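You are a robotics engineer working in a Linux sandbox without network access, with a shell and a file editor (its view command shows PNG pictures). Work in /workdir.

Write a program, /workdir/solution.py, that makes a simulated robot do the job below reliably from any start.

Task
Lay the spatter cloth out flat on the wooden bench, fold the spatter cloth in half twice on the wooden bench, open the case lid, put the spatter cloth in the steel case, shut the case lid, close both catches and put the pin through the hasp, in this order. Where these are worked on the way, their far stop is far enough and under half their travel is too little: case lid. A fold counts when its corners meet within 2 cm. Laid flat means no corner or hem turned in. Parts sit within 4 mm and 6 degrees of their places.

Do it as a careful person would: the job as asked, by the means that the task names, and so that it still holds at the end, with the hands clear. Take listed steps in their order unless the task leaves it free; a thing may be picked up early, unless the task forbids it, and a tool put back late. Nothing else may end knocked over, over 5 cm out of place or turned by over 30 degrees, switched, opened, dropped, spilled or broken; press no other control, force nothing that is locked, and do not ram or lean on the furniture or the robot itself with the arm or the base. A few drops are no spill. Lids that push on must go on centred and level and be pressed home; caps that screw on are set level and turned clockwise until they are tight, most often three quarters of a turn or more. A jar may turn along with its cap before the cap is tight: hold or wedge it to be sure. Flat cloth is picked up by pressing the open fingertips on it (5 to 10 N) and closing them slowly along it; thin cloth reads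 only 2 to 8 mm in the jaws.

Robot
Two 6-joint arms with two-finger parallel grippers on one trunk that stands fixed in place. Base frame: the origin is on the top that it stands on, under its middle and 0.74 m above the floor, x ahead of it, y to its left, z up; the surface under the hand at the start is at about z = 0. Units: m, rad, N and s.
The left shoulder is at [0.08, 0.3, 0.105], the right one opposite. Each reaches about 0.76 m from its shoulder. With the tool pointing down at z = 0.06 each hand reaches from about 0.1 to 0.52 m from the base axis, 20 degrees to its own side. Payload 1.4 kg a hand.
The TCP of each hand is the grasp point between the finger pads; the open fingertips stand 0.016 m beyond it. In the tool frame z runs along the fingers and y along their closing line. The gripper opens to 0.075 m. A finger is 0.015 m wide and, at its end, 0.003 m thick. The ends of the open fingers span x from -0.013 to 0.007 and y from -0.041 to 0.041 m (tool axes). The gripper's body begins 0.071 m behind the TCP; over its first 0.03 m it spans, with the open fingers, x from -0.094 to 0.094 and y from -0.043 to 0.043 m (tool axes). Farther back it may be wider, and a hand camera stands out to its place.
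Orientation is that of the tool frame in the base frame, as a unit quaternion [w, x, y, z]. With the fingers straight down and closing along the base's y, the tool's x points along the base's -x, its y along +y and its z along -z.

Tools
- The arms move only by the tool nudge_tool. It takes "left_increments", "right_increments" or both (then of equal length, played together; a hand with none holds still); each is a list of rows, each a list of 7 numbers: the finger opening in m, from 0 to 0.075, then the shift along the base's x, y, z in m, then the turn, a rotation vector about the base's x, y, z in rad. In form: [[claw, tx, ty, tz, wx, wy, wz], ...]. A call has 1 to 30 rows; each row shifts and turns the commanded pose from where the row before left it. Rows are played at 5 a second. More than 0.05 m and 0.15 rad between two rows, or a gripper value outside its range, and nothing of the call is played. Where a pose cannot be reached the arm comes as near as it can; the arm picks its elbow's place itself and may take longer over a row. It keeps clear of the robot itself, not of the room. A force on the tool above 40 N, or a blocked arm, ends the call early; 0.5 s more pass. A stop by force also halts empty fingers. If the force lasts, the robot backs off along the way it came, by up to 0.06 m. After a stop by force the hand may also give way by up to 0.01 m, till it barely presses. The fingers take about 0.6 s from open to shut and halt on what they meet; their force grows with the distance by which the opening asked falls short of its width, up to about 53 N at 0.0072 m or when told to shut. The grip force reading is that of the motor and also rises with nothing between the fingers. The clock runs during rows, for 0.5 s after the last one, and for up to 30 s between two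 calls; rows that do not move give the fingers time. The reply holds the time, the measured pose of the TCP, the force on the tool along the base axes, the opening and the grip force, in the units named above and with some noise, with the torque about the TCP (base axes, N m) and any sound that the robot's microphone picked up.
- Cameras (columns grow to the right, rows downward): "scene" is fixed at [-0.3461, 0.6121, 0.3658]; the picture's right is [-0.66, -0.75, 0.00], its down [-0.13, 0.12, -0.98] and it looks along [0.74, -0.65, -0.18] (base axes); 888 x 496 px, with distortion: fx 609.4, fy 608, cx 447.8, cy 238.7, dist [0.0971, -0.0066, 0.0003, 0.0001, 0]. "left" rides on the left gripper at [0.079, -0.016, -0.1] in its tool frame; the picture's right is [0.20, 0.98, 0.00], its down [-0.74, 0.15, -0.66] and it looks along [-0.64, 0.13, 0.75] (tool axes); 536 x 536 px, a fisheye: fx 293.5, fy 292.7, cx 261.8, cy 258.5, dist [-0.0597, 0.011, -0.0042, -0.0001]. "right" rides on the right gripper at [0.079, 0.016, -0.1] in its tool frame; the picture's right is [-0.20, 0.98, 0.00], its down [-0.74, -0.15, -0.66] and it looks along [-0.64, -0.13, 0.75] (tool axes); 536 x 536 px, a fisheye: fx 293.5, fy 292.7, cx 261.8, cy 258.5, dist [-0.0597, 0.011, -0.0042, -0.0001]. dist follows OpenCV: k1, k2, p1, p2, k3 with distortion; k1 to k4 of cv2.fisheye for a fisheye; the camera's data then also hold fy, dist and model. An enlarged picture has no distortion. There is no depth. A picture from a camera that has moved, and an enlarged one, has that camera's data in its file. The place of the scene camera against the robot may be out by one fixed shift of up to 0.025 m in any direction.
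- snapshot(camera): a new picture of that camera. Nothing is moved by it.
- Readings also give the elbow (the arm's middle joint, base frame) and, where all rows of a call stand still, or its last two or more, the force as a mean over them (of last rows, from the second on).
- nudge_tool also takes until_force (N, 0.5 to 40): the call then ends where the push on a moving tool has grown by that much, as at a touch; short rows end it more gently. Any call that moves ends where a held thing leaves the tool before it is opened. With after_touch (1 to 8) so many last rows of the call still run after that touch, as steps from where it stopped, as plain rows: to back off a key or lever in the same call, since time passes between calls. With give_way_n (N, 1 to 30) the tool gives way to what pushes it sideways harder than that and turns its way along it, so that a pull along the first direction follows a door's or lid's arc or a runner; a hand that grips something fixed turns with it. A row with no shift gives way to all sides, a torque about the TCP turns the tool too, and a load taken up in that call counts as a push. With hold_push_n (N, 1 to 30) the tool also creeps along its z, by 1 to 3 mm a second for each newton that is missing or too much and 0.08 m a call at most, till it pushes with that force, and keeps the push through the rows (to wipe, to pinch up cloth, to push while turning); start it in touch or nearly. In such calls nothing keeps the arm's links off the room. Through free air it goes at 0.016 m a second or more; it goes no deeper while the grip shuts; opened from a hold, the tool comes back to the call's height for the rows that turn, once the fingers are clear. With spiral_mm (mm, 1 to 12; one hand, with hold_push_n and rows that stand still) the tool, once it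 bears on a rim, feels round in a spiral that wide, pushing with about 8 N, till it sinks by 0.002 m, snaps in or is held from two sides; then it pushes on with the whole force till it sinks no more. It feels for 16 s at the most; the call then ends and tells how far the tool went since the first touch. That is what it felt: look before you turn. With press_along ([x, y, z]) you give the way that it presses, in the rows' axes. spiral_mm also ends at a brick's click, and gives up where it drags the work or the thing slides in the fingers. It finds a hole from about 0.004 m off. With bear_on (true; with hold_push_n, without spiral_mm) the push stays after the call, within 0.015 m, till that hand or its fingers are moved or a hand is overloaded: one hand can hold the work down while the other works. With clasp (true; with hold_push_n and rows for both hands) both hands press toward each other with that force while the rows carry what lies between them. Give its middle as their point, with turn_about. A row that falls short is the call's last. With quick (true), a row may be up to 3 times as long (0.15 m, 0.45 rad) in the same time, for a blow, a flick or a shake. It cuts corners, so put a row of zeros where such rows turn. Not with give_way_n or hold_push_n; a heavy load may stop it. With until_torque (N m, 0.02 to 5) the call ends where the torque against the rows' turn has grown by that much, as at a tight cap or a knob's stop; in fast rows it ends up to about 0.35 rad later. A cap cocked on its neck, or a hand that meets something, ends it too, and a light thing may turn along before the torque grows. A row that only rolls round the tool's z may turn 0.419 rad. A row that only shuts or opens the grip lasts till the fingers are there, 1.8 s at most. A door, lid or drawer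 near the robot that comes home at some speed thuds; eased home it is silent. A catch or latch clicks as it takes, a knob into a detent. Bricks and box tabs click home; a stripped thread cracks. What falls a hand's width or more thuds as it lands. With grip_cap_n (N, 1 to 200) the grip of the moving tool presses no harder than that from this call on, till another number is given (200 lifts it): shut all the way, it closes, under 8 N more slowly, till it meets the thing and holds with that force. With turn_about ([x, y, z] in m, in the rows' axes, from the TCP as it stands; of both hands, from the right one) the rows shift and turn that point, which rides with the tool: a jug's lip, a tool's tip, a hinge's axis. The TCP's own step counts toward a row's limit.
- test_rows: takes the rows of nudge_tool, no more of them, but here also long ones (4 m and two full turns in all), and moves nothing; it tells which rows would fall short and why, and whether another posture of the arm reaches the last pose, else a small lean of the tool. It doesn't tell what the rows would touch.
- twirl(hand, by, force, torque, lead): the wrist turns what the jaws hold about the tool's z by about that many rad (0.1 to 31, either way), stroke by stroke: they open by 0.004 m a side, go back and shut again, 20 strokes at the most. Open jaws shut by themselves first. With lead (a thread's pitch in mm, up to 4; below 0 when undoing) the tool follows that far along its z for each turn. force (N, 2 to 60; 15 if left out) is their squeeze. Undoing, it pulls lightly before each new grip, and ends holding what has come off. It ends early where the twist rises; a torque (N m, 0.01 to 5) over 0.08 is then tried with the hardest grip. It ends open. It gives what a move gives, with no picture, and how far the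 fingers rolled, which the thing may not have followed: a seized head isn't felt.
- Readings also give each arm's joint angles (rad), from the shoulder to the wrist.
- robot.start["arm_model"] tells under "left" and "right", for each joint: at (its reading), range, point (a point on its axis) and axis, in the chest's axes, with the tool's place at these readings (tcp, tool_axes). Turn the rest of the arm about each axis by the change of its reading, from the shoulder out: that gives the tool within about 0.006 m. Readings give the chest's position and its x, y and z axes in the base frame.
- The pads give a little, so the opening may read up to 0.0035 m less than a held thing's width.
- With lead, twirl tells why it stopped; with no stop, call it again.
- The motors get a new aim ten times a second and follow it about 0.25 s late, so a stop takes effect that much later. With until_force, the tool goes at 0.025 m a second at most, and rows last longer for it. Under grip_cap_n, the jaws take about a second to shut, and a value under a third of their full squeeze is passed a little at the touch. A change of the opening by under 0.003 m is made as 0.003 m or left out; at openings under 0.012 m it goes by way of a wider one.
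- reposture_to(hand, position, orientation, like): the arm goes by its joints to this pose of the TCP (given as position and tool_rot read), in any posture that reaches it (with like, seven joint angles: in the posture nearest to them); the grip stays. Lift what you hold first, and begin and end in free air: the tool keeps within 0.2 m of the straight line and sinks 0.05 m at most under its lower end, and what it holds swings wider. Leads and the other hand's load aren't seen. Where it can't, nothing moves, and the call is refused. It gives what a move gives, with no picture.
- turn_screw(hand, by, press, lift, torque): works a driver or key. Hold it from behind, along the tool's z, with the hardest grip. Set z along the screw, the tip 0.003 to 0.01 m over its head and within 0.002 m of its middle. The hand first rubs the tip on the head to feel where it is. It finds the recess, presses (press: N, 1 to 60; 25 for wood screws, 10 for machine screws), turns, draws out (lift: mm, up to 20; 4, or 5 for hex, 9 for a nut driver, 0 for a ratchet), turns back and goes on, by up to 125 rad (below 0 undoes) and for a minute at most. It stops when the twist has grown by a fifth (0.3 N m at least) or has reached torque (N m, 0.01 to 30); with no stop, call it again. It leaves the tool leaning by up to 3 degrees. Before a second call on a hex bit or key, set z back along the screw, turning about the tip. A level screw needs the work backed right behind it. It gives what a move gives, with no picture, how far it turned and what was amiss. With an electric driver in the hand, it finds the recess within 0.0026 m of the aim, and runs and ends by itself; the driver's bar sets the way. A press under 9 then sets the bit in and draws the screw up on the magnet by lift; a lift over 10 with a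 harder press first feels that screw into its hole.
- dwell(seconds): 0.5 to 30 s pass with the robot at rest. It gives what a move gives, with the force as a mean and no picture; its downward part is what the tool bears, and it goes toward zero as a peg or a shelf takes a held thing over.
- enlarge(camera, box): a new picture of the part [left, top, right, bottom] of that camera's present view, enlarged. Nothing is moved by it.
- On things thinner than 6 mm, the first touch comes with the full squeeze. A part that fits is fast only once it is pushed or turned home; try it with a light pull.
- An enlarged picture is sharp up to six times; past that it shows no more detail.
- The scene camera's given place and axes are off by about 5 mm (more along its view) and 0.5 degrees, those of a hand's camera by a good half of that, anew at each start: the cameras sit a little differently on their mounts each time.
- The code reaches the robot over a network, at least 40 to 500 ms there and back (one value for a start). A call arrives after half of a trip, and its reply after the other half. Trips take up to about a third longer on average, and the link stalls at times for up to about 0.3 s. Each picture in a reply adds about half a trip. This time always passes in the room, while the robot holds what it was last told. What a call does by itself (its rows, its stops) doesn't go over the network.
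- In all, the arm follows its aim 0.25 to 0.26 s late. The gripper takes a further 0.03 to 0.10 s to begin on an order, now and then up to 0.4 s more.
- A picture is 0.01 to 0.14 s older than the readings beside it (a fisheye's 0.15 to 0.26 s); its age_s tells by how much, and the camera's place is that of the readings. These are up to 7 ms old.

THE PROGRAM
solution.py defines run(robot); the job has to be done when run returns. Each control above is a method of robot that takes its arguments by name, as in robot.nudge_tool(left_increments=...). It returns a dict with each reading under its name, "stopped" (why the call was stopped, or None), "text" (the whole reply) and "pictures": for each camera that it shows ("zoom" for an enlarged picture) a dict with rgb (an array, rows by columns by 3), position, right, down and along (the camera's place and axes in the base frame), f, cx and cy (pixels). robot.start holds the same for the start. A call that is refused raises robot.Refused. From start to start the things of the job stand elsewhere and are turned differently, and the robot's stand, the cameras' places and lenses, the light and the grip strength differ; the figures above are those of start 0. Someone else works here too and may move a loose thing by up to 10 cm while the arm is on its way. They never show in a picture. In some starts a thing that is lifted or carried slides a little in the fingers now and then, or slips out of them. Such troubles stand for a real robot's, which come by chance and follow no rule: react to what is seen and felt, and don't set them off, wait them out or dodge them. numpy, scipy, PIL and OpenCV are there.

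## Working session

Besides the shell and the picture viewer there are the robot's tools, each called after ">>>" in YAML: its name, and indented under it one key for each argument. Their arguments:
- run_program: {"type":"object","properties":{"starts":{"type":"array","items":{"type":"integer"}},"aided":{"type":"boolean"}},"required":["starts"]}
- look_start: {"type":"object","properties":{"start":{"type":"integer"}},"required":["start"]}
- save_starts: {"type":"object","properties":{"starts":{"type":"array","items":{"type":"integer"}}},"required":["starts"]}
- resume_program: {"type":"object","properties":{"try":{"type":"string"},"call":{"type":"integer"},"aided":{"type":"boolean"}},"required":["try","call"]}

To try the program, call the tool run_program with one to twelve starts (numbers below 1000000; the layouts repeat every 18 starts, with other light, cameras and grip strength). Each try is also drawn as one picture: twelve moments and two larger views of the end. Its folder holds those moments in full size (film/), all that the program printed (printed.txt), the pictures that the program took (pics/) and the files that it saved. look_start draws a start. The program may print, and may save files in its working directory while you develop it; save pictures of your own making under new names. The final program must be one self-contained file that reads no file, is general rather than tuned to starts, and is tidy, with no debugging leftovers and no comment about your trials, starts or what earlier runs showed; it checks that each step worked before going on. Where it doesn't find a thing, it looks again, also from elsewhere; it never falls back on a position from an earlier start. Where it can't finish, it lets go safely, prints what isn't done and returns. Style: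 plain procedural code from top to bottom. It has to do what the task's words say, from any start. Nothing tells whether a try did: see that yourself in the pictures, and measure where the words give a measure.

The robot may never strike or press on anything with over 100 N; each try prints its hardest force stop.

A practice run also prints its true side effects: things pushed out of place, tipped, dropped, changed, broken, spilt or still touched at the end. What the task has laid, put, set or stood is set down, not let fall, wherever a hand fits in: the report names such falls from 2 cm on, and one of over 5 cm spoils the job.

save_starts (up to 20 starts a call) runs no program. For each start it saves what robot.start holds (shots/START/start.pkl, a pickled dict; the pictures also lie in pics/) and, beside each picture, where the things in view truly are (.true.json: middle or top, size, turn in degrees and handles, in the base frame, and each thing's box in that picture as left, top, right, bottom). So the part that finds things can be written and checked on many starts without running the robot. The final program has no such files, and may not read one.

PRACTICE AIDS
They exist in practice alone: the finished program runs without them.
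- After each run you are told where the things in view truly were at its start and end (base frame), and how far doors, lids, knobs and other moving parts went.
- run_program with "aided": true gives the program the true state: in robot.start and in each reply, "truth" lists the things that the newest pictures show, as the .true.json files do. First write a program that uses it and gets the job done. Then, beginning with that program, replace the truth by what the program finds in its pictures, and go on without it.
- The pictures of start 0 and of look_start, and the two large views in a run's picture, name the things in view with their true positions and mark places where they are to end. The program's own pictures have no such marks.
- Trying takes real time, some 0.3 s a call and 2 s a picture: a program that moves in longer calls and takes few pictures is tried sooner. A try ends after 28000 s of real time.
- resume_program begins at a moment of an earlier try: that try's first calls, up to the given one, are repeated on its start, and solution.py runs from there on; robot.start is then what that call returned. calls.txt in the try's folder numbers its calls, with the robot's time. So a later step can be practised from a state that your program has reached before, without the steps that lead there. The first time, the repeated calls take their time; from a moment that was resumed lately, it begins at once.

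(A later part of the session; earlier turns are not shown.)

>>> run_program:
  starts: [1,2,3,4,7,8,9,17]
  aided: true

```text
start 1: the program ran to its end; ended at 362 s after 168 calls; force stops 0; side effects: none; picture: runs/015_start1/film.png
truly, at the start (base frame, m): spatter cloth middle [0.239, -0.253, 0.018], its own corners [[0.292, -0.187, 0.001], [0.304, -0.342, 0.001], [0.251, -0.241, 0.054], [0.171, -0.159, 0.001]], 29% lying open; wooden bench top [0.245, 0.2, 0.0], turned 90.0 degrees; case lid middle [0.32, 0.088, 0.054], turned to -0.0 degrees (shut 0.0, open 102.0); steel case top [0.32, 0.095, 0.004], turned 0.0 degrees; locking pin middle [0.138, 0.087, 0.008], turned -28.0 degrees; bracket rib middle [0.385, 0.34, 0.041], turned -90.0 degrees; box leaflet middle [0.539, -0.31, 0.133], turned -90.0 degrees; clamp nut middle [0.295, 0.332, 0.022], turned -90.0 degrees; clamp strap middle [0.325, 0.39, 0.025], turned -90.0 degrees; clamp strap middle [0.325, 0.446, 0.025], turned -90.0 degrees; clamp nut middle [0.22, 0.332, 0.022], turned -90.0 degrees; heel pin middle [0.21, 0.39, 0.025], turned -90.0 degrees; steel case middle [0.306, 0.083, 0.025], turned 0.0 degrees; tee weld sample middle [0.245, -0.465, 0.022], turned -90.0 degrees; heel pin middle [0.21, 0.446, 0.025], turned -90.0 degrees; far case catch middle [0.39, -0.053, 0.03], turned to 50.0 degrees (shut 0.0, open 50.0)
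truly, at the end (base frame, m): spatter cloth middle [0.404, -0.257, 0.018], its own corners [[0.39, -0.14, 0.003], [0.4, -0.129, 0.012], [0.33, -0.374, 0.001], [0.351, -0.382, 0.012]], 30% lying open; wooden bench top [0.245, 0.2, 0.0], turned 90.0 degrees; case lid middle [0.32, 0.088, 0.054], turned to -0.0 degrees (shut 0.0, open 102.0); locking pin middle [0.138, 0.087, 0.008], turned -28.0 degrees; clamp nut middle [0.295, 0.332, 0.022], turned -90.0 degrees; clamp nut middle [0.22, 0.332, 0.022], turned -90.0 degrees; box leaflet middle [0.539, -0.31, 0.133], turned -90.0 degrees; stop pin middle [0.15, 0.334, 0.035], turned -90.0 degrees; bracket rib middle [0.385, 0.34, 0.041], turned -90.0 degrees; tee weld sample middle [0.245, -0.465, 0.022], turned -90.0 degrees; butt weld sample middle [0.16, -0.439, 0.018], turned -90.0 degrees; corner weld sample middle [0.245, -0.545, 0.022], turned -90.0 degrees; lap weld sample middle [0.16, -0.502, 0.018], turned -90.0 degrees; steel case middle [0.306, 0.083, 0.025], turned 0.0 degrees; far case catch middle [0.39, -0.053, 0.03], turned to 50.0 degrees (shut 0.0, open 50.0); near case catch middle [0.25, -0.053, 0.03], turned to 50.0 degrees (shut 0.0, open 50.0)
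truly, parts that move: case lid turns from 0 (shut) to 102 (open) degrees: -0 at the start, -0 to -0 on the way, -0 at the end; far case catch turns from 0 (shut) to 50 (open) degrees: 50 at the start, 50 to 50 on the way, 50 at the end; near case catch turns from 0 (shut) to 50 (open) degrees: 50 at the start, 50 to 50 on the way, 50 at the end

start 2: the program ran to its end; ended at 341 s after 184 calls; force stops 0; side effects: none; picture: runs/015_start2/film.png
truly, at the start (base frame, m): spatter cloth middle [0.256, -0.228, 0.018], its own corners [[0.28, -0.148, 0.001], [0.352, -0.274, 0.001], [0.302, -0.223, 0.034], [0.147, -0.174, 0.001]], 28% lying open; wooden bench top [0.245, 0.2, 0.0], turned 90.0 degrees; case lid middle [0.32, 0.088, 0.054], turned to -0.0 degrees (shut 0.0, open 102.0); steel case top [0.32, 0.095, 0.004], turned 0.0 degrees; locking pin middle [0.157, -0.052, 0.008], turned -169.0 degrees; bracket rib middle [0.385, 0.34, 0.041], turned -90.0 degrees; box leaflet middle [0.539, -0.31, 0.133], turned -90.0 degrees; clamp nut middle [0.295, 0.332, 0.022], turned -90.0 degrees; clamp strap middle [0.325, 0.39, 0.025], turned -90.0 degrees; clamp strap middle [0.325, 0.446, 0.025], turned -90.0 degrees; clamp nut middle [0.22, 0.332, 0.022], turned -90.0 degrees; heel pin middle [0.21, 0.39, 0.025], turned -90.0 degrees; steel case middle [0.306, 0.083, 0.025], turned 0.0 degrees; tee weld sample middle [0.245, -0.465, 0.022], turned -90.0 degrees; heel pin middle [0.21, 0.446, 0.025], turned -90.0 degrees; far case catch middle [0.39, -0.053, 0.03], turned to 50.0 degrees (shut 0.0, open 50.0)
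truly, at the end (base frame, m): spatter cloth middle [0.395, -0.274, 0.01], its own corners [[0.434, -0.471, 0.044], [0.287, -0.29, 0.001], [0.427, -0.083, 0.001], [0.3, -0.235, 0.001]], 42% lying open; wooden bench top [0.245, 0.2, 0.0], turned 90.0 degrees; case lid middle [0.32, 0.088, 0.054], turned to -0.0 degrees (shut 0.0, open 102.0); locking pin middle [0.157, -0.052, 0.008], turned -169.0 degrees; clamp nut middle [0.295, 0.332, 0.022], turned -90.0 degrees; clamp nut middle [0.22, 0.332, 0.022], turned -90.0 degrees; heel pin middle [0.21, 0.39, 0.025], turned -90.0 degrees; stop pin middle [0.15, 0.334, 0.035], turned -90.0 degrees; clamp strap middle [0.325, 0.39, 0.025], turned -90.0 degrees; bracket rib middle [0.385, 0.34, 0.041], turned -90.0 degrees; stop pin middle [0.15, 0.39, 0.035], turned -90.0 degrees; heel pin middle [0.21, 0.446, 0.025], turned -90.0 degrees; clamp strap middle [0.325, 0.446, 0.025], turned -90.0 degrees; far case catch middle [0.39, -0.053, 0.03], turned to 50.0 degrees (shut 0.0, open 50.0); stop pin middle [0.15, 0.446, 0.035], turned -90.0 degrees; near case catch middle [0.25, -0.053, 0.03], turned to 50.0 degrees (shut 0.0, open 50.0)
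truly, parts that move: case lid turns from 0 (shut) to 102 (open) degrees: -0 at the start, -0 to -0 on the way, -0 at the end; far case catch turns from 0 (shut) to 50 (open) degrees: 50 at the start, 50 to 50 on the way, 50 at the end; near case catch turns from 0 (shut) to 50 (open) degrees: 50 at the start, 50 to 50 on the way, 50 at the end

start 3: the program ran to its end; ended at 382 s after 180 calls; force stops 0; side effects: none; picture: runs/015_start3/film.png
truly, at the start (base frame, m): spatter cloth middle [0.31, -0.273, 0.018], its own corners [[0.346, -0.193, 0.001], [0.409, -0.331, 0.001], [0.328, -0.26, 0.047], [0.194, -0.226, 0.001]], 29% lying open; wooden bench top [0.295, 0.15, 0.0], turned 90.0 degrees; case lid middle [0.37, 0.038, 0.054], turned to -0.0 degrees (shut 0.0, open 102.0); steel case top [0.37, 0.045, 0.004], turned 0.0 degrees; locking pin middle [0.133, 0.003, 0.008], turned -171.0 degrees; bracket rib middle [0.435, 0.29, 0.041], turned -90.0 degrees; clamp strap middle [0.375, 0.34, 0.025], turned -90.0 degrees; clamp nut middle [0.345, 0.282, 0.022], turned -90.0 degrees; clamp strap middle [0.375, 0.396, 0.025], turned -90.0 degrees; clamp nut middle [0.27, 0.282, 0.022], turned -90.0 degrees; heel pin middle [0.26, 0.34, 0.025], turned -90.0 degrees; heel pin middle [0.26, 0.396, 0.025], turned -90.0 degrees; box leaflet middle [0.589, -0.36, 0.133], turned -90.0 degrees; stop pin middle [0.2, 0.284, 0.035], turned -90.0 degrees; stop pin middle [0.2, 0.34, 0.035], turned -90.0 degrees; far case catch middle [0.44, -0.103, 0.03], turned to 50.0 degrees (shut 0.0, open 50.0)
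truly, at the end (base frame, m): spatter cloth middle [0.424, -0.286, 0.013], its own corners [[0.491, -0.289, 0.002], [0.309, -0.342, 0.001], [0.405, -0.431, 0.03], [0.438, -0.155, 0.01]], 33% lying open; wooden bench top [0.295, 0.15, 0.0], turned 90.0 degrees; case lid middle [0.37, 0.038, 0.054], turned to -0.0 degrees (shut 0.0, open 102.0); locking pin middle [0.133, 0.003, 0.008], turned -171.0 degrees; heel pin middle [0.26, 0.34, 0.025], turned -90.0 degrees; stop pin middle [0.2, 0.34, 0.035], turned -90.0 degrees; stop pin middle [0.2, 0.284, 0.035], turned -90.0 degrees; clamp nut middle [0.27, 0.282, 0.022], turned -90.0 degrees; heel pin middle [0.26, 0.396, 0.025], turned -90.0 degrees; stop pin middle [0.2, 0.396, 0.035], turned -90.0 degrees; clamp nut middle [0.345, 0.282, 0.022], turned -90.0 degrees; clamp strap middle [0.375, 0.34, 0.025], turned -90.0 degrees; clamp strap middle [0.375, 0.396, 0.025], turned -90.0 degrees; bracket rib middle [0.435, 0.29, 0.041], turned -90.0 degrees; near case catch middle [0.3, -0.103, 0.03], turned to 50.0 degrees (shut 0.0, open 50.0); box leaflet middle [0.589, -0.36, 0.133], turned -90.0 degrees
truly, parts that move: case lid turns from 0 (shut) to 102 (open) degrees: -0 at the start, -0 to -0 on the way, -0 at the end; far case catch turns from 0 (shut) to 50 (open) degrees: 50 at the start, 50 to 50 on the way, 50 at the end; near case catch turns from 0 (shut) to 50 (open) degrees: 50 at the start, 50 to 50 on the way, 50 at the end

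start 4: the program ran to its end; ended at 390 s after 213 calls; force stops 0; side effects: none; picture: runs/015_start4/film.png
truly, at the start (base frame, m): spatter cloth middle [0.399, -0.202, 0.018], its own corners [[0.433, -0.127, 0.005], [0.494, -0.268, 0.001], [0.456, -0.222, 0.032], [0.278, -0.161, 0.001]], 29% lying open; wooden bench top [0.345, 0.2, 0.0], turned 90.0 degrees; case lid middle [0.42, 0.088, 0.054], turned to -0.0 degrees (shut 0.0, open 102.0); locking pin middle [0.189, 0.137, 0.008], turned 63.0 degrees; clamp nut middle [0.395, 0.332, 0.022], turned -90.0 degrees; bracket rib middle [0.485, 0.34, 0.041], turned -90.0 degrees; clamp nut middle [0.32, 0.332, 0.022], turned -90.0 degrees; clamp strap middle [0.425, 0.39, 0.025], turned -90.0 degrees; heel pin middle [0.31, 0.39, 0.025], turned -90.0 degrees; stop pin middle [0.25, 0.334, 0.035], turned -90.0 degrees; clamp strap middle [0.425, 0.446, 0.025], turned -90.0 degrees; stop pin middle [0.25, 0.39, 0.035], turned -90.0 degrees; heel pin middle [0.31, 0.446, 0.025], turned -90.0 degrees; tee weld sample middle [0.345, -0.465, 0.022], turned -90.0 degrees; butt weld sample middle [0.26, -0.439, 0.018], turned -90.0 degrees; stop pin middle [0.25, 0.446, 0.035], turned -90.0 degrees
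truly, at the end (base frame, m): spatter cloth middle [0.4, -0.351, 0.018], its own corners [[0.401, -0.306, 0.001], [0.418, -0.3, 0.029], [0.401, -0.359, 0.016], [0.312, -0.335, 0.022]], 27% lying open; wooden bench top [0.345, 0.2, 0.0], turned 90.0 degrees; case lid middle [0.42, 0.088, 0.054], turned to -0.0 degrees (shut 0.0, open 102.0); locking pin middle [0.189, 0.137, 0.008], turned 63.0 degrees; stop pin middle [0.25, 0.334, 0.035], turned -90.0 degrees; tee weld sample middle [0.345, -0.465, 0.022], turned -90.0 degrees; clamp nut middle [0.32, 0.332, 0.022], turned -90.0 degrees; butt weld sample middle [0.26, -0.439, 0.018], turned -90.0 degrees; lap weld sample middle [0.26, -0.502, 0.018], turned -90.0 degrees; clamp nut middle [0.395, 0.332, 0.022], turned -90.0 degrees; corner weld sample middle [0.345, -0.545, 0.022], turned -90.0 degrees; clamp strap middle [0.425, 0.39, 0.025], turned -90.0 degrees; pipe weld sample middle [0.26, -0.568, 0.022], turned -90.0 degrees; clamp strap middle [0.425, 0.446, 0.025], turned -90.0 degrees; bracket rib middle [0.485, 0.34, 0.041], turned -90.0 degrees; box leaflet middle [0.639, -0.31, 0.133], turned -90.0 degrees
truly, parts that move: case lid turns from 0 (shut) to 102 (open) degrees: -0 at the start, -0 to -0 on the way, -0 at the end; near case catch turns from 0 (shut) to 50 (open) degrees: 50 at the start, 50 to 50 on the way, 50 at the end; far case catch turns from 0 (shut) to 50 (open) degrees: 50 at the start, 50 to 50 on the way, 50 at the end

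start 7: the program ran to its end; ended at 454 s after 257 calls; force stops 0; side effects: none; picture: runs/015_start7/film.png
truly, at the start (base frame, m): spatter cloth middle [0.381, -0.283, 0.021], its own corners [[0.446, -0.232, 0.002], [0.417, -0.383, 0.001], [0.398, -0.347, 0.066], [0.313, -0.163, 0.004]], 28% lying open; wooden bench top [0.345, 0.15, 0.0], turned 90.0 degrees; case lid middle [0.42, 0.038, 0.054], turned to -0.0 degrees (shut 0.0, open 102.0); steel case top [0.42, 0.045, 0.004], turned 0.0 degrees; locking pin middle [0.248, 0.154, 0.008], turned 152.0 degrees; clamp nut middle [0.395, 0.282, 0.022], turned -90.0 degrees; clamp strap middle [0.425, 0.34, 0.025], turned -90.0 degrees; bracket rib middle [0.485, 0.29, 0.041], turned -90.0 degrees; clamp nut middle [0.32, 0.282, 0.022], turned -90.0 degrees; heel pin middle [0.31, 0.34, 0.025], turned -90.0 degrees; clamp strap middle [0.425, 0.396, 0.025], turned -90.0 degrees; heel pin middle [0.31, 0.396, 0.025], turned -90.0 degrees; stop pin middle [0.25, 0.284, 0.035], turned -90.0 degrees; stop pin middle [0.25, 0.34, 0.035], turned -90.0 degrees; stop pin middle [0.25, 0.396, 0.035], turned -90.0 degrees; near case catch middle [0.35, -0.103, 0.03], turned to 50.0 degrees (shut 0.0, open 50.0)
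truly, at the end (base frame, m): spatter cloth middle [0.429, -0.298, 0.015], its own corners [[0.401, -0.424, 0.001], [0.512, -0.322, 0.005], [0.471, -0.342, 0.001], [0.418, -0.143, 0.001]], 28% lying open; case lid middle [0.42, 0.038, 0.054], turned to -0.0 degrees (shut 0.0, open 102.0); locking pin middle [0.248, 0.154, 0.008], turned 152.0 degrees; stop pin middle [0.25, 0.34, 0.035], turned -90.0 degrees; stop pin middle [0.25, 0.284, 0.035], turned -90.0 degrees; stop pin middle [0.25, 0.396, 0.035], turned -90.0 degrees; heel pin middle [0.31, 0.34, 0.025], turned -90.0 degrees; clamp nut middle [0.32, 0.282, 0.022], turned -90.0 degrees; heel pin middle [0.31, 0.396, 0.025], turned -90.0 degrees; tee weld sample middle [0.345, -0.515, 0.022], turned -90.0 degrees; butt weld sample middle [0.26, -0.489, 0.018], turned -90.0 degrees; clamp nut middle [0.395, 0.282, 0.022], turned -90.0 degrees; lap weld sample middle [0.26, -0.552, 0.018], turned -90.0 degrees; clamp strap middle [0.425, 0.34, 0.025], turned -90.0 degrees; clamp strap middle [0.425, 0.396, 0.025], turned -90.0 degrees; bracket rib middle [0.485, 0.29, 0.041], turned -90.0 degrees
truly, parts that move: case lid turns from 0 (shut) to 102 (open) degrees: -0 at the start, -0 to -0 on the way, -0 at the end; near case catch turns from 0 (shut) to 50 (open) degrees: 50 at the start, 50 to 50 on the way, 50 at the end; far case catch turns from 0 (shut) to 50 (open) degrees: 50 at the start, 50 to 50 on the way, 50 at the end

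start 8: the program ran to its end; ended at 405 s after 225 calls; force stops 0; side effects: none; picture: runs/015_start8/film.png
truly, at the start (base frame, m): spatter cloth middle [0.272, -0.174, 0.015], its own corners [[0.309, -0.096, 0.001], [0.373, -0.231, 0.002], [0.261, -0.129, 0.036], [0.171, -0.112, 0.001]], 30% lying open; wooden bench top [0.245, 0.25, 0.0], turned 90.0 degrees; case lid middle [0.32, 0.138, 0.054], turned to -0.0 degrees (shut 0.0, open 102.0); steel case top [0.32, 0.145, 0.004], turned 0.0 degrees; locking pin middle [0.156, 0.009, 0.008], turned -34.0 degrees; bracket rib middle [0.385, 0.39, 0.041], turned -90.0 degrees; box leaflet middle [0.539, -0.26, 0.133], turned -90.0 degrees; clamp nut middle [0.295, 0.382, 0.022], turned -90.0 degrees; clamp strap middle [0.325, 0.44, 0.025], turned -90.0 degrees; steel case middle [0.306, 0.133, 0.025], turned 0.0 degrees; clamp nut middle [0.22, 0.382, 0.022], turned -90.0 degrees; tee weld sample middle [0.245, -0.415, 0.022], turned -90.0 degrees; clamp strap middle [0.325, 0.496, 0.025], turned -90.0 degrees; heel pin middle [0.21, 0.44, 0.025], turned -90.0 degrees; corner weld sample middle [0.245, -0.495, 0.022], turned -90.0 degrees; stop pin middle [0.15, 0.384, 0.035], turned -90.0 degrees
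truly, at the end (base frame, m): spatter cloth middle [0.403, -0.187, 0.011], its own corners [[0.345, -0.033, 0.001], [0.311, -0.309, 0.012], [0.384, -0.336, 0.004], [0.397, -0.055, 0.009]], 40% lying open; wooden bench top [0.245, 0.25, 0.0], turned 90.0 degrees; case lid middle [0.32, 0.138, 0.054], turned to -0.0 degrees (shut 0.0, open 102.0); locking pin middle [0.156, 0.009, 0.008], turned -34.0 degrees; clamp nut middle [0.295, 0.382, 0.022], turned -90.0 degrees; clamp nut middle [0.22, 0.382, 0.022], turned -90.0 degrees; stop pin middle [0.15, 0.384, 0.035], turned -90.0 degrees; bracket rib middle [0.385, 0.39, 0.041], turned -90.0 degrees; heel pin middle [0.21, 0.44, 0.025], turned -90.0 degrees; clamp strap middle [0.325, 0.44, 0.025], turned -90.0 degrees; stop pin middle [0.15, 0.44, 0.035], turned -90.0 degrees; tee weld sample middle [0.245, -0.415, 0.022], turned -90.0 degrees; heel pin middle [0.21, 0.496, 0.025], turned -90.0 degrees; box leaflet middle [0.539, -0.26, 0.133], turned -90.0 degrees; clamp strap middle [0.325, 0.496, 0.025], turned -90.0 degrees; steel case middle [0.306, 0.133, 0.025], turned 0.0 degrees
truly, parts that move: case lid turns from 0 (shut) to 102 (open) degrees: -0 at the start, -0 to -0 on the way, -0 at the end; near case catch turns from 0 (shut) to 50 (open) degrees: 50 at the start, 50 to 50 on the way, 50 at the end; far case catch turns from 0 (shut) to 50 (open) degrees: 50 at the start, 50 to 50 on the way, 50 at the end

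start 9: the program ran to its end; ended at 141 s after 64 calls; force stops 0; side effects: none; picture: runs/015_start9/film.png
truly, at the start (base frame, m): spatter cloth middle [0.333, -0.223, 0.017], its own corners [[0.349, -0.159, 0.001], [0.426, -0.289, 0.001], [0.328, -0.169, 0.022], [0.223, -0.171, 0.001]], 27% lying open; wooden bench top [0.295, 0.2, 0.0], turned 90.0 degrees; case lid middle [0.37, 0.088, 0.054], turned to -0.0 degrees (shut 0.0, open 102.0); steel case top [0.37, 0.095, 0.004], turned 0.0 degrees; locking pin middle [0.316, -0.084, 0.008], turned -116.0 degrees; bracket rib middle [0.435, 0.34, 0.041], turned -90.0 degrees; clamp nut middle [0.345, 0.332, 0.022], turned -90.0 degrees; clamp strap middle [0.375, 0.39, 0.025], turned -90.0 degrees; clamp nut middle [0.27, 0.332, 0.022], turned -90.0 degrees; clamp strap middle [0.375, 0.446, 0.025], turned -90.0 degrees; heel pin middle [0.26, 0.39, 0.025], turned -90.0 degrees; box leaflet middle [0.589, -0.31, 0.133], turned -90.0 degrees; stop pin middle [0.2, 0.334, 0.035], turned -90.0 degrees; heel pin middle [0.26, 0.446, 0.025], turned -90.0 degrees; tee weld sample middle [0.295, -0.465, 0.022], turned -90.0 degrees; stop pin middle [0.2, 0.39, 0.035], turned -90.0 degrees
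truly, at the end (base frame, m): spatter cloth middle [0.354, 0.25, 0.035], its own corners [[0.26, 0.28, 0.001], [0.326, 0.209, 0.032], [0.325, 0.279, 0.062], [0.339, 0.259, 0.031]], 17% lying open; case lid middle [0.37, 0.088, 0.054], turned to -0.0 degrees (shut 0.0, open 102.0); steel case top [0.37, 0.095, 0.004], turned 0.0 degrees; locking pin middle [0.316, -0.084, 0.008], turned -116.0 degrees; stop pin middle [0.2, 0.334, 0.035], turned -90.0 degrees; clamp nut middle [0.27, 0.332, 0.022], turned -90.0 degrees; heel pin middle [0.26, 0.39, 0.025], turned -90.0 degrees; stop pin middle [0.2, 0.39, 0.035], turned -90.0 degrees; clamp nut middle [0.345, 0.332, 0.022], turned -90.0 degrees; heel pin middle [0.26, 0.446, 0.025], turned -90.0 degrees; stop pin middle [0.2, 0.446, 0.035], turned -90.0 degrees; clamp strap middle [0.375, 0.39, 0.025], turned -90.0 degrees; bracket rib middle [0.435, 0.34, 0.041], turned -90.0 degrees; butt weld sample middle [0.21, -0.439, 0.018], turned -90.0 degrees; tee weld sample middle [0.295, -0.465, 0.022], turned -90.0 degrees; near case catch middle [0.3, -0.053, 0.03], turned to 50.0 degrees (shut 0.0, open 50.0)
truly, parts that move: case lid turns from 0 (shut) to 102 (open) degrees: -0 at the start, -0 to -0 on the way, -0 at the end; near case catch turns from 0 (shut) to 50 (open) degrees: 50 at the start, 50 to 50 on the way, 50 at the end; far case catch turns from 0 (shut) to 50 (open) degrees: 50 at the start, 50 to 50 on the way, 50 at the end
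left'); views,mask=survey(in_room(far_edge()-.15,LANE)); cs=sure_corners(views); report(n,views,mask,cs)
                             ~~~~~~^^^^^^^^^^^^^^^^^^^^^^^^^^^^^^
  File "solution.py", line 858, in survey
    raise Failed("the cloth was not found")
<run_path>.Failed: the cloth was not found

start 17: the program ran to its end; ended at 379 s after 185 calls; force stops 0; side effects: none; picture: runs/015_start17/film.png
truly, at the start (base frame, m): spatter cloth middle [0.3, -0.147, 0.019], its own corners [[0.337, -0.094, 0.001], [0.374, -0.229, 0.001], [0.361, -0.15, 0.062], [0.203, -0.057, 0.001]], 27% lying open; wooden bench top [0.245, 0.3, 0.0], turned 90.0 degrees; case lid middle [0.32, 0.188, 0.054], turned to -0.0 degrees (shut 0.0, open 102.0); steel case top [0.32, 0.195, 0.004], turned 0.0 degrees; locking pin middle [0.078, 0.104, 0.008], turned -110.0 degrees; bracket rib middle [0.385, 0.44, 0.041], turned -90.0 degrees; box leaflet middle [0.539, -0.21, 0.133], turned -90.0 degrees; steel case middle [0.306, 0.183, 0.025], turned 0.0 degrees; clamp nut middle [0.295, 0.432, 0.022], turned -90.0 degrees; tee weld sample middle [0.245, -0.365, 0.022], turned -90.0 degrees; clamp strap middle [0.325, 0.49, 0.025], turned -90.0 degrees; corner weld sample middle [0.245, -0.445, 0.022], turned -90.0 degrees; clamp nut middle [0.22, 0.432, 0.022], turned -90.0 degrees; far case catch middle [0.39, 0.047, 0.03], turned to 50.0 degrees (shut 0.0, open 50.0); butt weld sample middle [0.16, -0.339, 0.018], turned -90.0 degrees; clamp strap middle [0.325, 0.546, 0.025], turned -90.0 degrees
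truly, at the end (base frame, m): spatter cloth middle [0.381, -0.181, 0.007], its own corners [[0.429, 0.006, 0.001], [0.298, -0.146, 0.018], [0.422, -0.389, 0.029], [0.262, -0.172, 0.001]], 49% lying open; case lid middle [0.32, 0.188, 0.054], turned to -0.0 degrees (shut 0.0, open 102.0); locking pin middle [0.078, 0.104, 0.008], turned -110.0 degrees; clamp nut middle [0.295, 0.432, 0.022], turned -90.0 degrees; clamp nut middle [0.22, 0.432, 0.022], turned -90.0 degrees; stop pin middle [0.15, 0.434, 0.035], turned -90.0 degrees; steel case middle [0.306, 0.183, 0.025], turned 0.0 degrees; bracket rib middle [0.385, 0.44, 0.041], turned -90.0 degrees; tee weld sample middle [0.245, -0.365, 0.022], turned -90.0 degrees; heel pin middle [0.21, 0.49, 0.025], turned -90.0 degrees; butt weld sample middle [0.16, -0.339, 0.018], turned -90.0 degrees; clamp strap middle [0.325, 0.49, 0.025], turned -90.0 degrees; stop pin middle [0.15, 0.49, 0.035], turned -90.0 degrees; lap weld sample middle [0.16, -0.402, 0.018], turned -90.0 degrees; heel pin middle [0.21, 0.546, 0.025], turned -90.0 degrees; clamp strap middle [0.325, 0.546, 0.025], turned -90.0 degrees
truly, parts that move: case lid turns from 0 (shut) to 102 (open) degrees: -0 at the start, -0 to -0 on the way, -0 at the end; far case catch turns from 0 (shut) to 50 (open) degrees: 50 at the start, 50 to 50 on the way, 50 at the end; near case catch turns from 0 (shut) to 50 (open) degrees: 50 at the start, 50 to 50 on the way, 50 at the end
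```

```bash
cd /workdir; cat > dev/brief.sh <<'E'
cd /workdir; for d in runs/$1_start*; do echo == $d; grep -vE "^\[[^]]*\]    .* tip \[.* w [-0-9.e]+ [-0-9.e]+ +(stops so far.*)?$" $d/log.txt | grep -vE "\]   view|\] span|\] again|\] carry|${2:-zzz}" | sed -E 's/ w=[0-9]+//; s/([0-9]\.[0-9]{3})[0-9]+/\1/g; s/,0.001\]/]/g' | cut -c1-${3:-170}; done
E
bash dev/brief.sh 015 "take_corner|tip\?"
```

```text
== runs/015_start1
[12 t=28] STATE 0 0.29 0.072 [[-0.028,-0.282],[-0.016,-0.437],[-0.069,-0.336,0.054],[-0.149,-0.254]] area 0.284 views 4 last 3
[12 t=28]   corners ('c3', 1.5, 15) ('c1', 2.3, 78) ('x', 3.4, 36) ('x', 4.6, 160)
[22 t=52] pinched right 0.002
[28 t=65] lowest [0.049,-0.274,0.226] [-0.034,0.006,-0.355]
[30 t=69] lowest [0.049,-0.271,0.226] cost 2.564e-31 [0.535,-0.834,0.128]
[35 t=77] in air 0.001
[65 t=137] pinched right 0.002
[92 t=198] STATE 1 0.31 0.07 [[0.094,-0.263,0.003],[0.005,-0.404,0.011],[0.05,-0.486],[0.091,-0.192,0.027]] area 0.343 views 4 last 23
[92 t=198]   corners ('x', 2.8, 16) ('x', 5.0, 98)
[104 t=223] pinched right 0.002
[110 t=238] lowest [0.074,-0.261,0.198] [-0.003,0.017,-0.371]
[112 t=242] lowest [0.071,-0.259,0.198] cost 0.013 [0.621,-0.783,0.029]
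[116 t=254] in air 0.002
[147 t=316] pinched right 0.003
[168 t=361] STATE 2 0.3 0.068 [[0.07,-0.235,0.003],[0.08,-0.224,0.012],[0.01,-0.469],[0.031,-0.477,0.012]] area 0.309 views 4 last 43
[168 t=361]   corners ('c2', 4.2, 71)
== runs/015_start17
[12 t=21] STATE 0 0.27 0.066 [[0.017,-0.289],[0.054,-0.424],[0.041,-0.345,0.062],[-0.117,-0.252]] area 0.254 views 4 last 3
[12 t=21]   corners ('x', 2.3, 15) ('c1', 2.7, 92) ('c3', 3.0, 94) ('x', 3.9, 33) ('x', 5.0, 73)
[24 t=41] pinched right 0.001
[30 t=55] lowest [0.061,-0.249,0.25] [-0.017,0.034,-0.320]
[32 t=58] lowest [0.061,-0.248,0.25] cost 2.564e-31 [0.535,-0.834,0.128]
[38 t=72] in air 0.001
[70 t=141] STATE 1 0.52 0.022 [[0.089,-0.185,0.003],[-0.002,-0.417,0.002],[0.078,-0.58],[-0.027,-0.348,0.002]] area 0.498 views 4 last 20
[70 t=141]   corners
[82 t=160] pinched right 0.001
[88 t=174] lowest [0.119,-0.257,0.206] [0.039,0.022,-0.363]
[90 t=179] lowest [0.116,-0.255,0.21] cost 0.003 [0.616,-0.776,0.128]
[95 t=186] in air 0.001
[128 t=258] STATE 2 0.55 0.025 [[0.107,-0.183,0.003],[-0.025,-0.382,0.002],[0.09,-0.609],[-0.07,-0.375]] area 0.571 views 4 last 37
[128 t=258]   corners ('x', 5.5, 48)
[140 t=281] pinched right 0.001
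[146 t=295] lowest [0.143,-0.263,0.19] [0.066,0.017,-0.381]
[148 t=300] lowest [0.137,-0.259,0.194] cost 0.013 [0.621,-0.783,0.029]
[153 t=313] in air 0.001
[185 t=378] STATE 3 0.49 0.047 [[0.109,-0.189],[-0.022,-0.341,0.018],[0.102,-0.584,0.029],[-0.058,-0.367]] area 0.498 views 4 last 54
[185 t=378]   corners ('c0', 5.1, 132)
== runs/015_start2
[10 t=14] STATE 0 0.28 0.053 [[-0.04,-0.243],[0.032,-0.369],[-0.018,-0.318,0.034],[-0.173,-0.269]] area 0.260 views 3 last 2
[10 t=14]   corners ('c3', 1.8, 21) ('c1', 1.8, 66) ('x', 3.7, 128) ('x', 4.9, 103) ('x', 5.6, 91) ('c0', 6.4, 92)
[21 t=35] pinched right 0.001
[27 t=46] lowest [0.101,-0.291,0.222] [0.019,-0.009,-0.356]
[29 t=49] lowest [0.088,-0.265,0.222] cost 2.564e-31 [0.535,-0.834,0.128]
[34 t=61] in air 0.002
[64 t=115] pinched right 0
[78 t=141] pinched right 0
[94 t=177] STATE 1 0.48 0.042 [[-0.057,-0.369,0.003],[0.113,-0.568],[-0.076,-0.349],[0.102,-0.187,0.009]] area 0.489 views 5 last 25
[94 t=177]   corners ('c2', 3.8, 27)
[104 t=193] pinched right 0
[117 t=216] pinched right 0
[126 t=235] STATE 2 0.48 0.039 [[-0.072,-0.36,0.003],[0.102,-0.56],[-0.084,-0.342],[0.108,-0.185,0.014]] area 0.529 views 3 last 34
[126 t=235]   corners ('c2', 2.9, 20)
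[139 t=255] pinched right 0.001
[145 t=267] lowest [0.112,-0.271,0.218] [0.030,0.009,-0.355]
[147 t=271] lowest [0.111,-0.267,0.222] cost 2.564e-31 [0.535,-0.834,0.128]
[152 t=282] in air 0.002
[184 t=340] STATE 3 0.42 0.044 [[0.114,-0.566,0.044],[-0.033,-0.385],[0.107,-0.178],[-0.02,-0.33]] area 0.422 views 4 last 51
[184 t=340]   corners
== runs/015_start3
[10 t=21] STATE 0 0.29 0.072 [[-0.024,-0.238],[0.039,-0.376],[-0.042,-0.305,0.047],[-0.176,-0.271]] area 0.295 views 3 last 2
[10 t=21]   corners ('c1', 2.6, 66) ('x', 2.7, 142) ('c3', 3.3, 100) ('x', 4.0, 30)
[20 t=44] pinched right 0.002
[26 t=58] lowest [0.061,-0.235,0.234] [0.031,0.044,-0.344]
[28 t=62] lowest [0.061,-0.235,0.234] cost 2.564e-31 [0.535,-0.834,0.128]
[33 t=75] in air 0.002
[65 t=136] pinched right 0.002
[86 t=179] STATE 1 0.28 0.054 [[0.016,-0.452,0.015],[-0.039,-0.362,0.025],[-0.013,-0.456,0.006],[0.073,-0.187]] area 0.277 views 4 last 22
[86 t=179]   corners ('x', 3.1, 17) ('c3', 3.8, 31) ('x', 4.8, 88) ('x', 6.0, 63)
[98 t=202] pinched right 0
[112 t=226] pinched right 0.001
[118 t=240] lowest [0.095,-0.268,0.218] [0.063,0.013,-0.359]
[120 t=244] lowest [0.093,-0.268,0.222] cost 2.564e-31 [0.535,-0.834,0.128]
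[125 t=266] in air 0.002
[155 t=325] pinched right 0.002
[180 t=381] STATE 2 0.33 0.05 [[0.121,-0.334,0.002],[-0.061,-0.387],[0.035,-0.476,0.03],[0.068,-0.2,0.01]] area 0.335 views 4 last 45
[180 t=381]   corners ('x', 3.8, 10)
== runs/015_start4
[10 t=20] STATE 0 0.29 0.056 [[0.013,-0.222,0.005],[0.074,-0.363],[0.036,-0.317,0.032],[-0.142,-0.256]] area 0.280 views 3 last 2
[10 t=20]   corners ('c1', 1.5, 39) ('c3', 2.9, 191) ('x', 4.4, 78) ('x', 4.4, 321)
[24 t=42] pinched right 0.001
[30 t=54] lowest [0.011,-0.252,0.226] [0.031,0.028,-0.350]
[32 t=58] lowest [-0.004,-0.244,0.226] cost 2.564e-31 [0.535,-0.834,0.128]
[37 t=69] in air 0.002
[67 t=123] pinched right 0.001
[93 t=172] STATE 1 0.31 0.048 [[0.018,-0.389,0.003],[-0.116,-0.365,0.002],[-0.011,-0.462,0.048],[-0.001,-0.207]] area 0.304 views 5 last 23
[93 t=172]   corners ('x', 4.3, 22) ('x', 4.4, 173) ('x', 4.6, 19) ('c3', 5.1, 70)
[104 t=198] pinched right 0.001
[110 t=210] lowest [-0.044,-0.272,0.318] [-0.020,0.011,-0.255]
[112 t=212] lowest [-0.044,-0.272,0.318] cost 2.564e-31 [0.535,-0.834,0.128]
[118 t=220] in air 0.002
[149 t=286] STATE 2 0.32 0.044 [[0.041,-0.215],[-0.059,-0.309,0.02],[-0.033,-0.475,0.005],[-0.06,-0.422]] area 0.303 views 4 last 40
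[149 t=286]   corners ('c3', 2.2, 22) ('c2', 2.4, 24)
[160 t=306] pinched right 0.001
[166 t=319] lowest [-0.061,-0.211,0.306] [-0.039,0.070,-0.266]
[168 t=322] lowest [-0.121,-0.144,0.294] cost 2.564e-31 [0.535,-0.834,0.128]
[173 t=327] in air 0
[179 t=336] lowest [-0.047,-0.202,0.31] [-0.024,0.079,-0.263]
[181 t=340] lowest [-0.050,-0.198,0.31] cost 2.564e-31 [0.535,-0.834,0.128]
[187 t=347] in air 0
[193 t=354] lowest [-0.103,-0.179,0.314] [-0.081,0.102,-0.259]
[195 t=357] lowest [-0.103,-0.179,0.314] cost 2.564e-31 [0.535,-0.834,0.128]
[201 t=364] in air 0
[213 t=389] STATE 3 0.27 0.056 [[-0.019,-0.401],[-0.002,-0.395,0.029],[-0.019,-0.454,0.016],[-0.108,-0.43,0.022]] area 0.276 views 3 last 62
[213 t=389]   corners ('x', 3.0, 125) ('x', 4.4, 115)
== runs/015_start7
[11 t=22] STATE 0 0.28 0.066 [[0.026,-0.277,0.002],[-0.003,-0.428],[-0.022,-0.392,0.066],[-0.107,-0.208,0.004]] area 0.267 views 3 last 2
[11 t=22]   corners ('c3', 1.6, 22) ('c1', 2.9, 147) ('x', 3.5, 102) ('x', 5.2, 108)
[23 t=43] pinched right 0.002
[29 t=54] lowest [0.014,-0.259,0.238] [0.035,0.025,-0.334]
[31 t=57] lowest [0.014,-0.259,0.238] cost 2.564e-31 [0.535,-0.834,0.128]
[36 t=69] in air 0.002
[69 t=125] pinched right 0.002
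[91 t=171] STATE 1 0.38 0.055 [[0.055,-0.333,0.003],[-0.084,-0.386],[-0.023,-0.464,0.002],[-0.003,-0.195,0.02]] area 0.379 views 4 last 22
[91 t=171]   corners ('x', 3.1, 15) ('x', 3.4, 14)
[103 t=189] pinched right 0
[119 t=213] pinched right 0.002
[125 t=226] lowest [-0.079,-0.212,0.326] [-0.059,0.068,-0.250]
[127 t=229] lowest [-0.089,-0.182,0.318] cost 2.564e-31 [0.535,-0.834,0.128]
[132 t=235] in air 0
[138 t=244] lowest [-0.043,-0.157,0.322] [-0.021,0.122,-0.255]
[140 t=248] lowest [-0.049,-0.155,0.322] cost 2.564e-31 [0.535,-0.834,0.128]
[146 t=255] in air 0
[152 t=264] lowest [-0.017,-0.181,0.33] [0.002,0.098,-0.246]
[154 t=268] lowest [-0.098,-0.127,0.302] cost 2.564e-31 [0.535,-0.834,0.128]
[159 t=274] in air 0
[171 t=304] STATE 2 0.2 0.067 [[0.086,-0.437],[0.06,-0.474,0.02],[-0.123,-0.474,0.013],[0.001,-0.417]] area 0.186 views 3 last 47
[171 t=304]   corners ('x', 3.6, 190) ('x', 4.6, 170) ('x', 5.3, 193)
[181 t=321] pinched right 0.002
[187 t=334] lowest [-0.024,-0.161,0.302] [-0.001,0.122,-0.265]
[189 t=338] lowest [-0.068,-0.135,0.298] cost 2.564e-31 [0.535,-0.834,0.128]
[194 t=344] in air 0
[200 t=351] lowest [-0.063,-0.229,0.338] [-0.040,0.054,-0.230]
[202 t=355] lowest [-0.018,-0.219,0.318] cost 2.564e-31 [0.535,-0.834,0.128]
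[207 t=367] in air 0.002
[232 t=407] pinched right 0.002
[257 t=454] STATE 3 0.28 0.046 [[-0.019,-0.469],[0.092,-0.367,0.005],[0.051,-0.387],[-0.002,-0.188]] area 0.262 views 4 last 72
[257 t=454]   corners ('x', 4.6, 96) ('x', 8.5, 95)
== runs/015_start8
[10 t=17] STATE 0 0.3 0.049 [[-0.011,-0.241],[0.053,-0.376,0.002],[-0.059,-0.274,0.036],[-0.149,-0.257]] area 0.293 views 3 last 2
[10 t=17]   corners ('c3', 1.7, 26) ('c1', 2.0, 47) ('x', 3.3, 46)
[20 t=32] pinched right 0.001
[26 t=44] lowest [0.060,-0.290,0.25] [-0.019,-0.008,-0.328]
[28 t=46] lowest [0.060,-0.290,0.25] cost 2.564e-31 [0.535,-0.834,0.128]
[33 t=52] in air 0.017
[62 t=101] pinched right 0.002
[86 t=146] STATE 1 0.29 0.064 [[0.149,-0.179,0.064],[0.04,-0.335,0.011],[0.051,-0.472],[0.123,-0.204]] area 0.280 views 4 last 22
[86 t=146]   corners ('c2', 3.3, 19) ('x', 3.9, 24) ('x', 4.2, 78)
[98 t=162] pinched right 0.001
[104 t=173] lowest [0.082,-0.233,0.19] [0.003,0.047,-0.382]
[106 t=177] lowest [0.081,-0.228,0.19] cost 0.022 [0.696,-0.717,0.029]
[111 t=187] in air 0.002
[146 t=256] STATE 2 0.43 0.034 [[0.075,-0.179],[-0.064,-0.371,0.011],[0.088,-0.57,0.034],[-0.038,-0.336,0.002]] area 0.410 views 5 last 40
[146 t=256]   corners ('x', 3.7, 12) ('c0', 3.9, 47)
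[157 t=271] pinched right 0.001
[163 t=283] lowest [0.054,-0.249,0.226] [-0.022,0.031,-0.349]
[165 t=286] lowest [0.054,-0.248,0.226] cost 2.564e-31 [0.535,-0.834,0.128]
[169 t=305] in air 0.002
[201 t=355] pinched right 0.002
[225 t=404] STATE 3 0.4 0.056 [[0.025,-0.178],[-0.009,-0.454,0.012],[0.064,-0.481,0.004],[0.077,-0.2,0.009]] area 0.386 views 4 last 60
[225 t=404]   corners ('x', 3.2, 32) ('x', 3.9, 13) ('c0', 4.7, 57)
== runs/015_start9
[10 t=20] STATE 0 0.27 0.054 [[-0.021,-0.254],[0.056,-0.384],[-0.042,-0.264,0.022],[-0.147,-0.266]] area 0.254 views 3 last 2
[10 t=20]   corners ('c1', 2.6, 108) ('x', 3.2, 81) ('c3', 3.3, 79) ('x', 5.8, 115)
[22 t=44] pinched right 0.002
[28 t=58] lowest [0.072,-0.349,0.182] [0.044,-0.066,-0.395]
[30 t=63] lowest [0.056,-0.329,0.186] cost 3.339e-05 [0.535,-0.834,0.128]
[36 t=72] in air 0
[42 t=83] lowest [0.083,-0.349,0.178] [0.055,-0.067,-0.399]
[44 t=90] lowest [0.061,-0.326,0.186] cost 0.003 [0.616,-0.776,0.128]
[48 t=96] in air 0
[50 t=100]     take_lowest/go l 4 tip [0.003,-0.250,0.162] F [0.6,-0.8,-1.1] w 0.075 0.1 stopped in row 4 (right hand): the held thing left the tool; the commanded pose i
Traceback (most recent call last):
  File "solution.py", line 1132, in run
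    try: main(robot)
         ~~~~^^^^^^^
  File "solution.py", line 1153, in main
    park('left'); views,mask=survey(in_room(far_edge()-.15,LANE)); cs=sure_corners(views); report(n,views,mask,cs)
                             ~~~~~~^^^^^^^^^^^^^^^^^^^^^^^^^^^^^^
  File "solution.py", line 858, in survey
    raise Failed("the cloth was not found")
<run_path>.Failed: the cloth was not found
```

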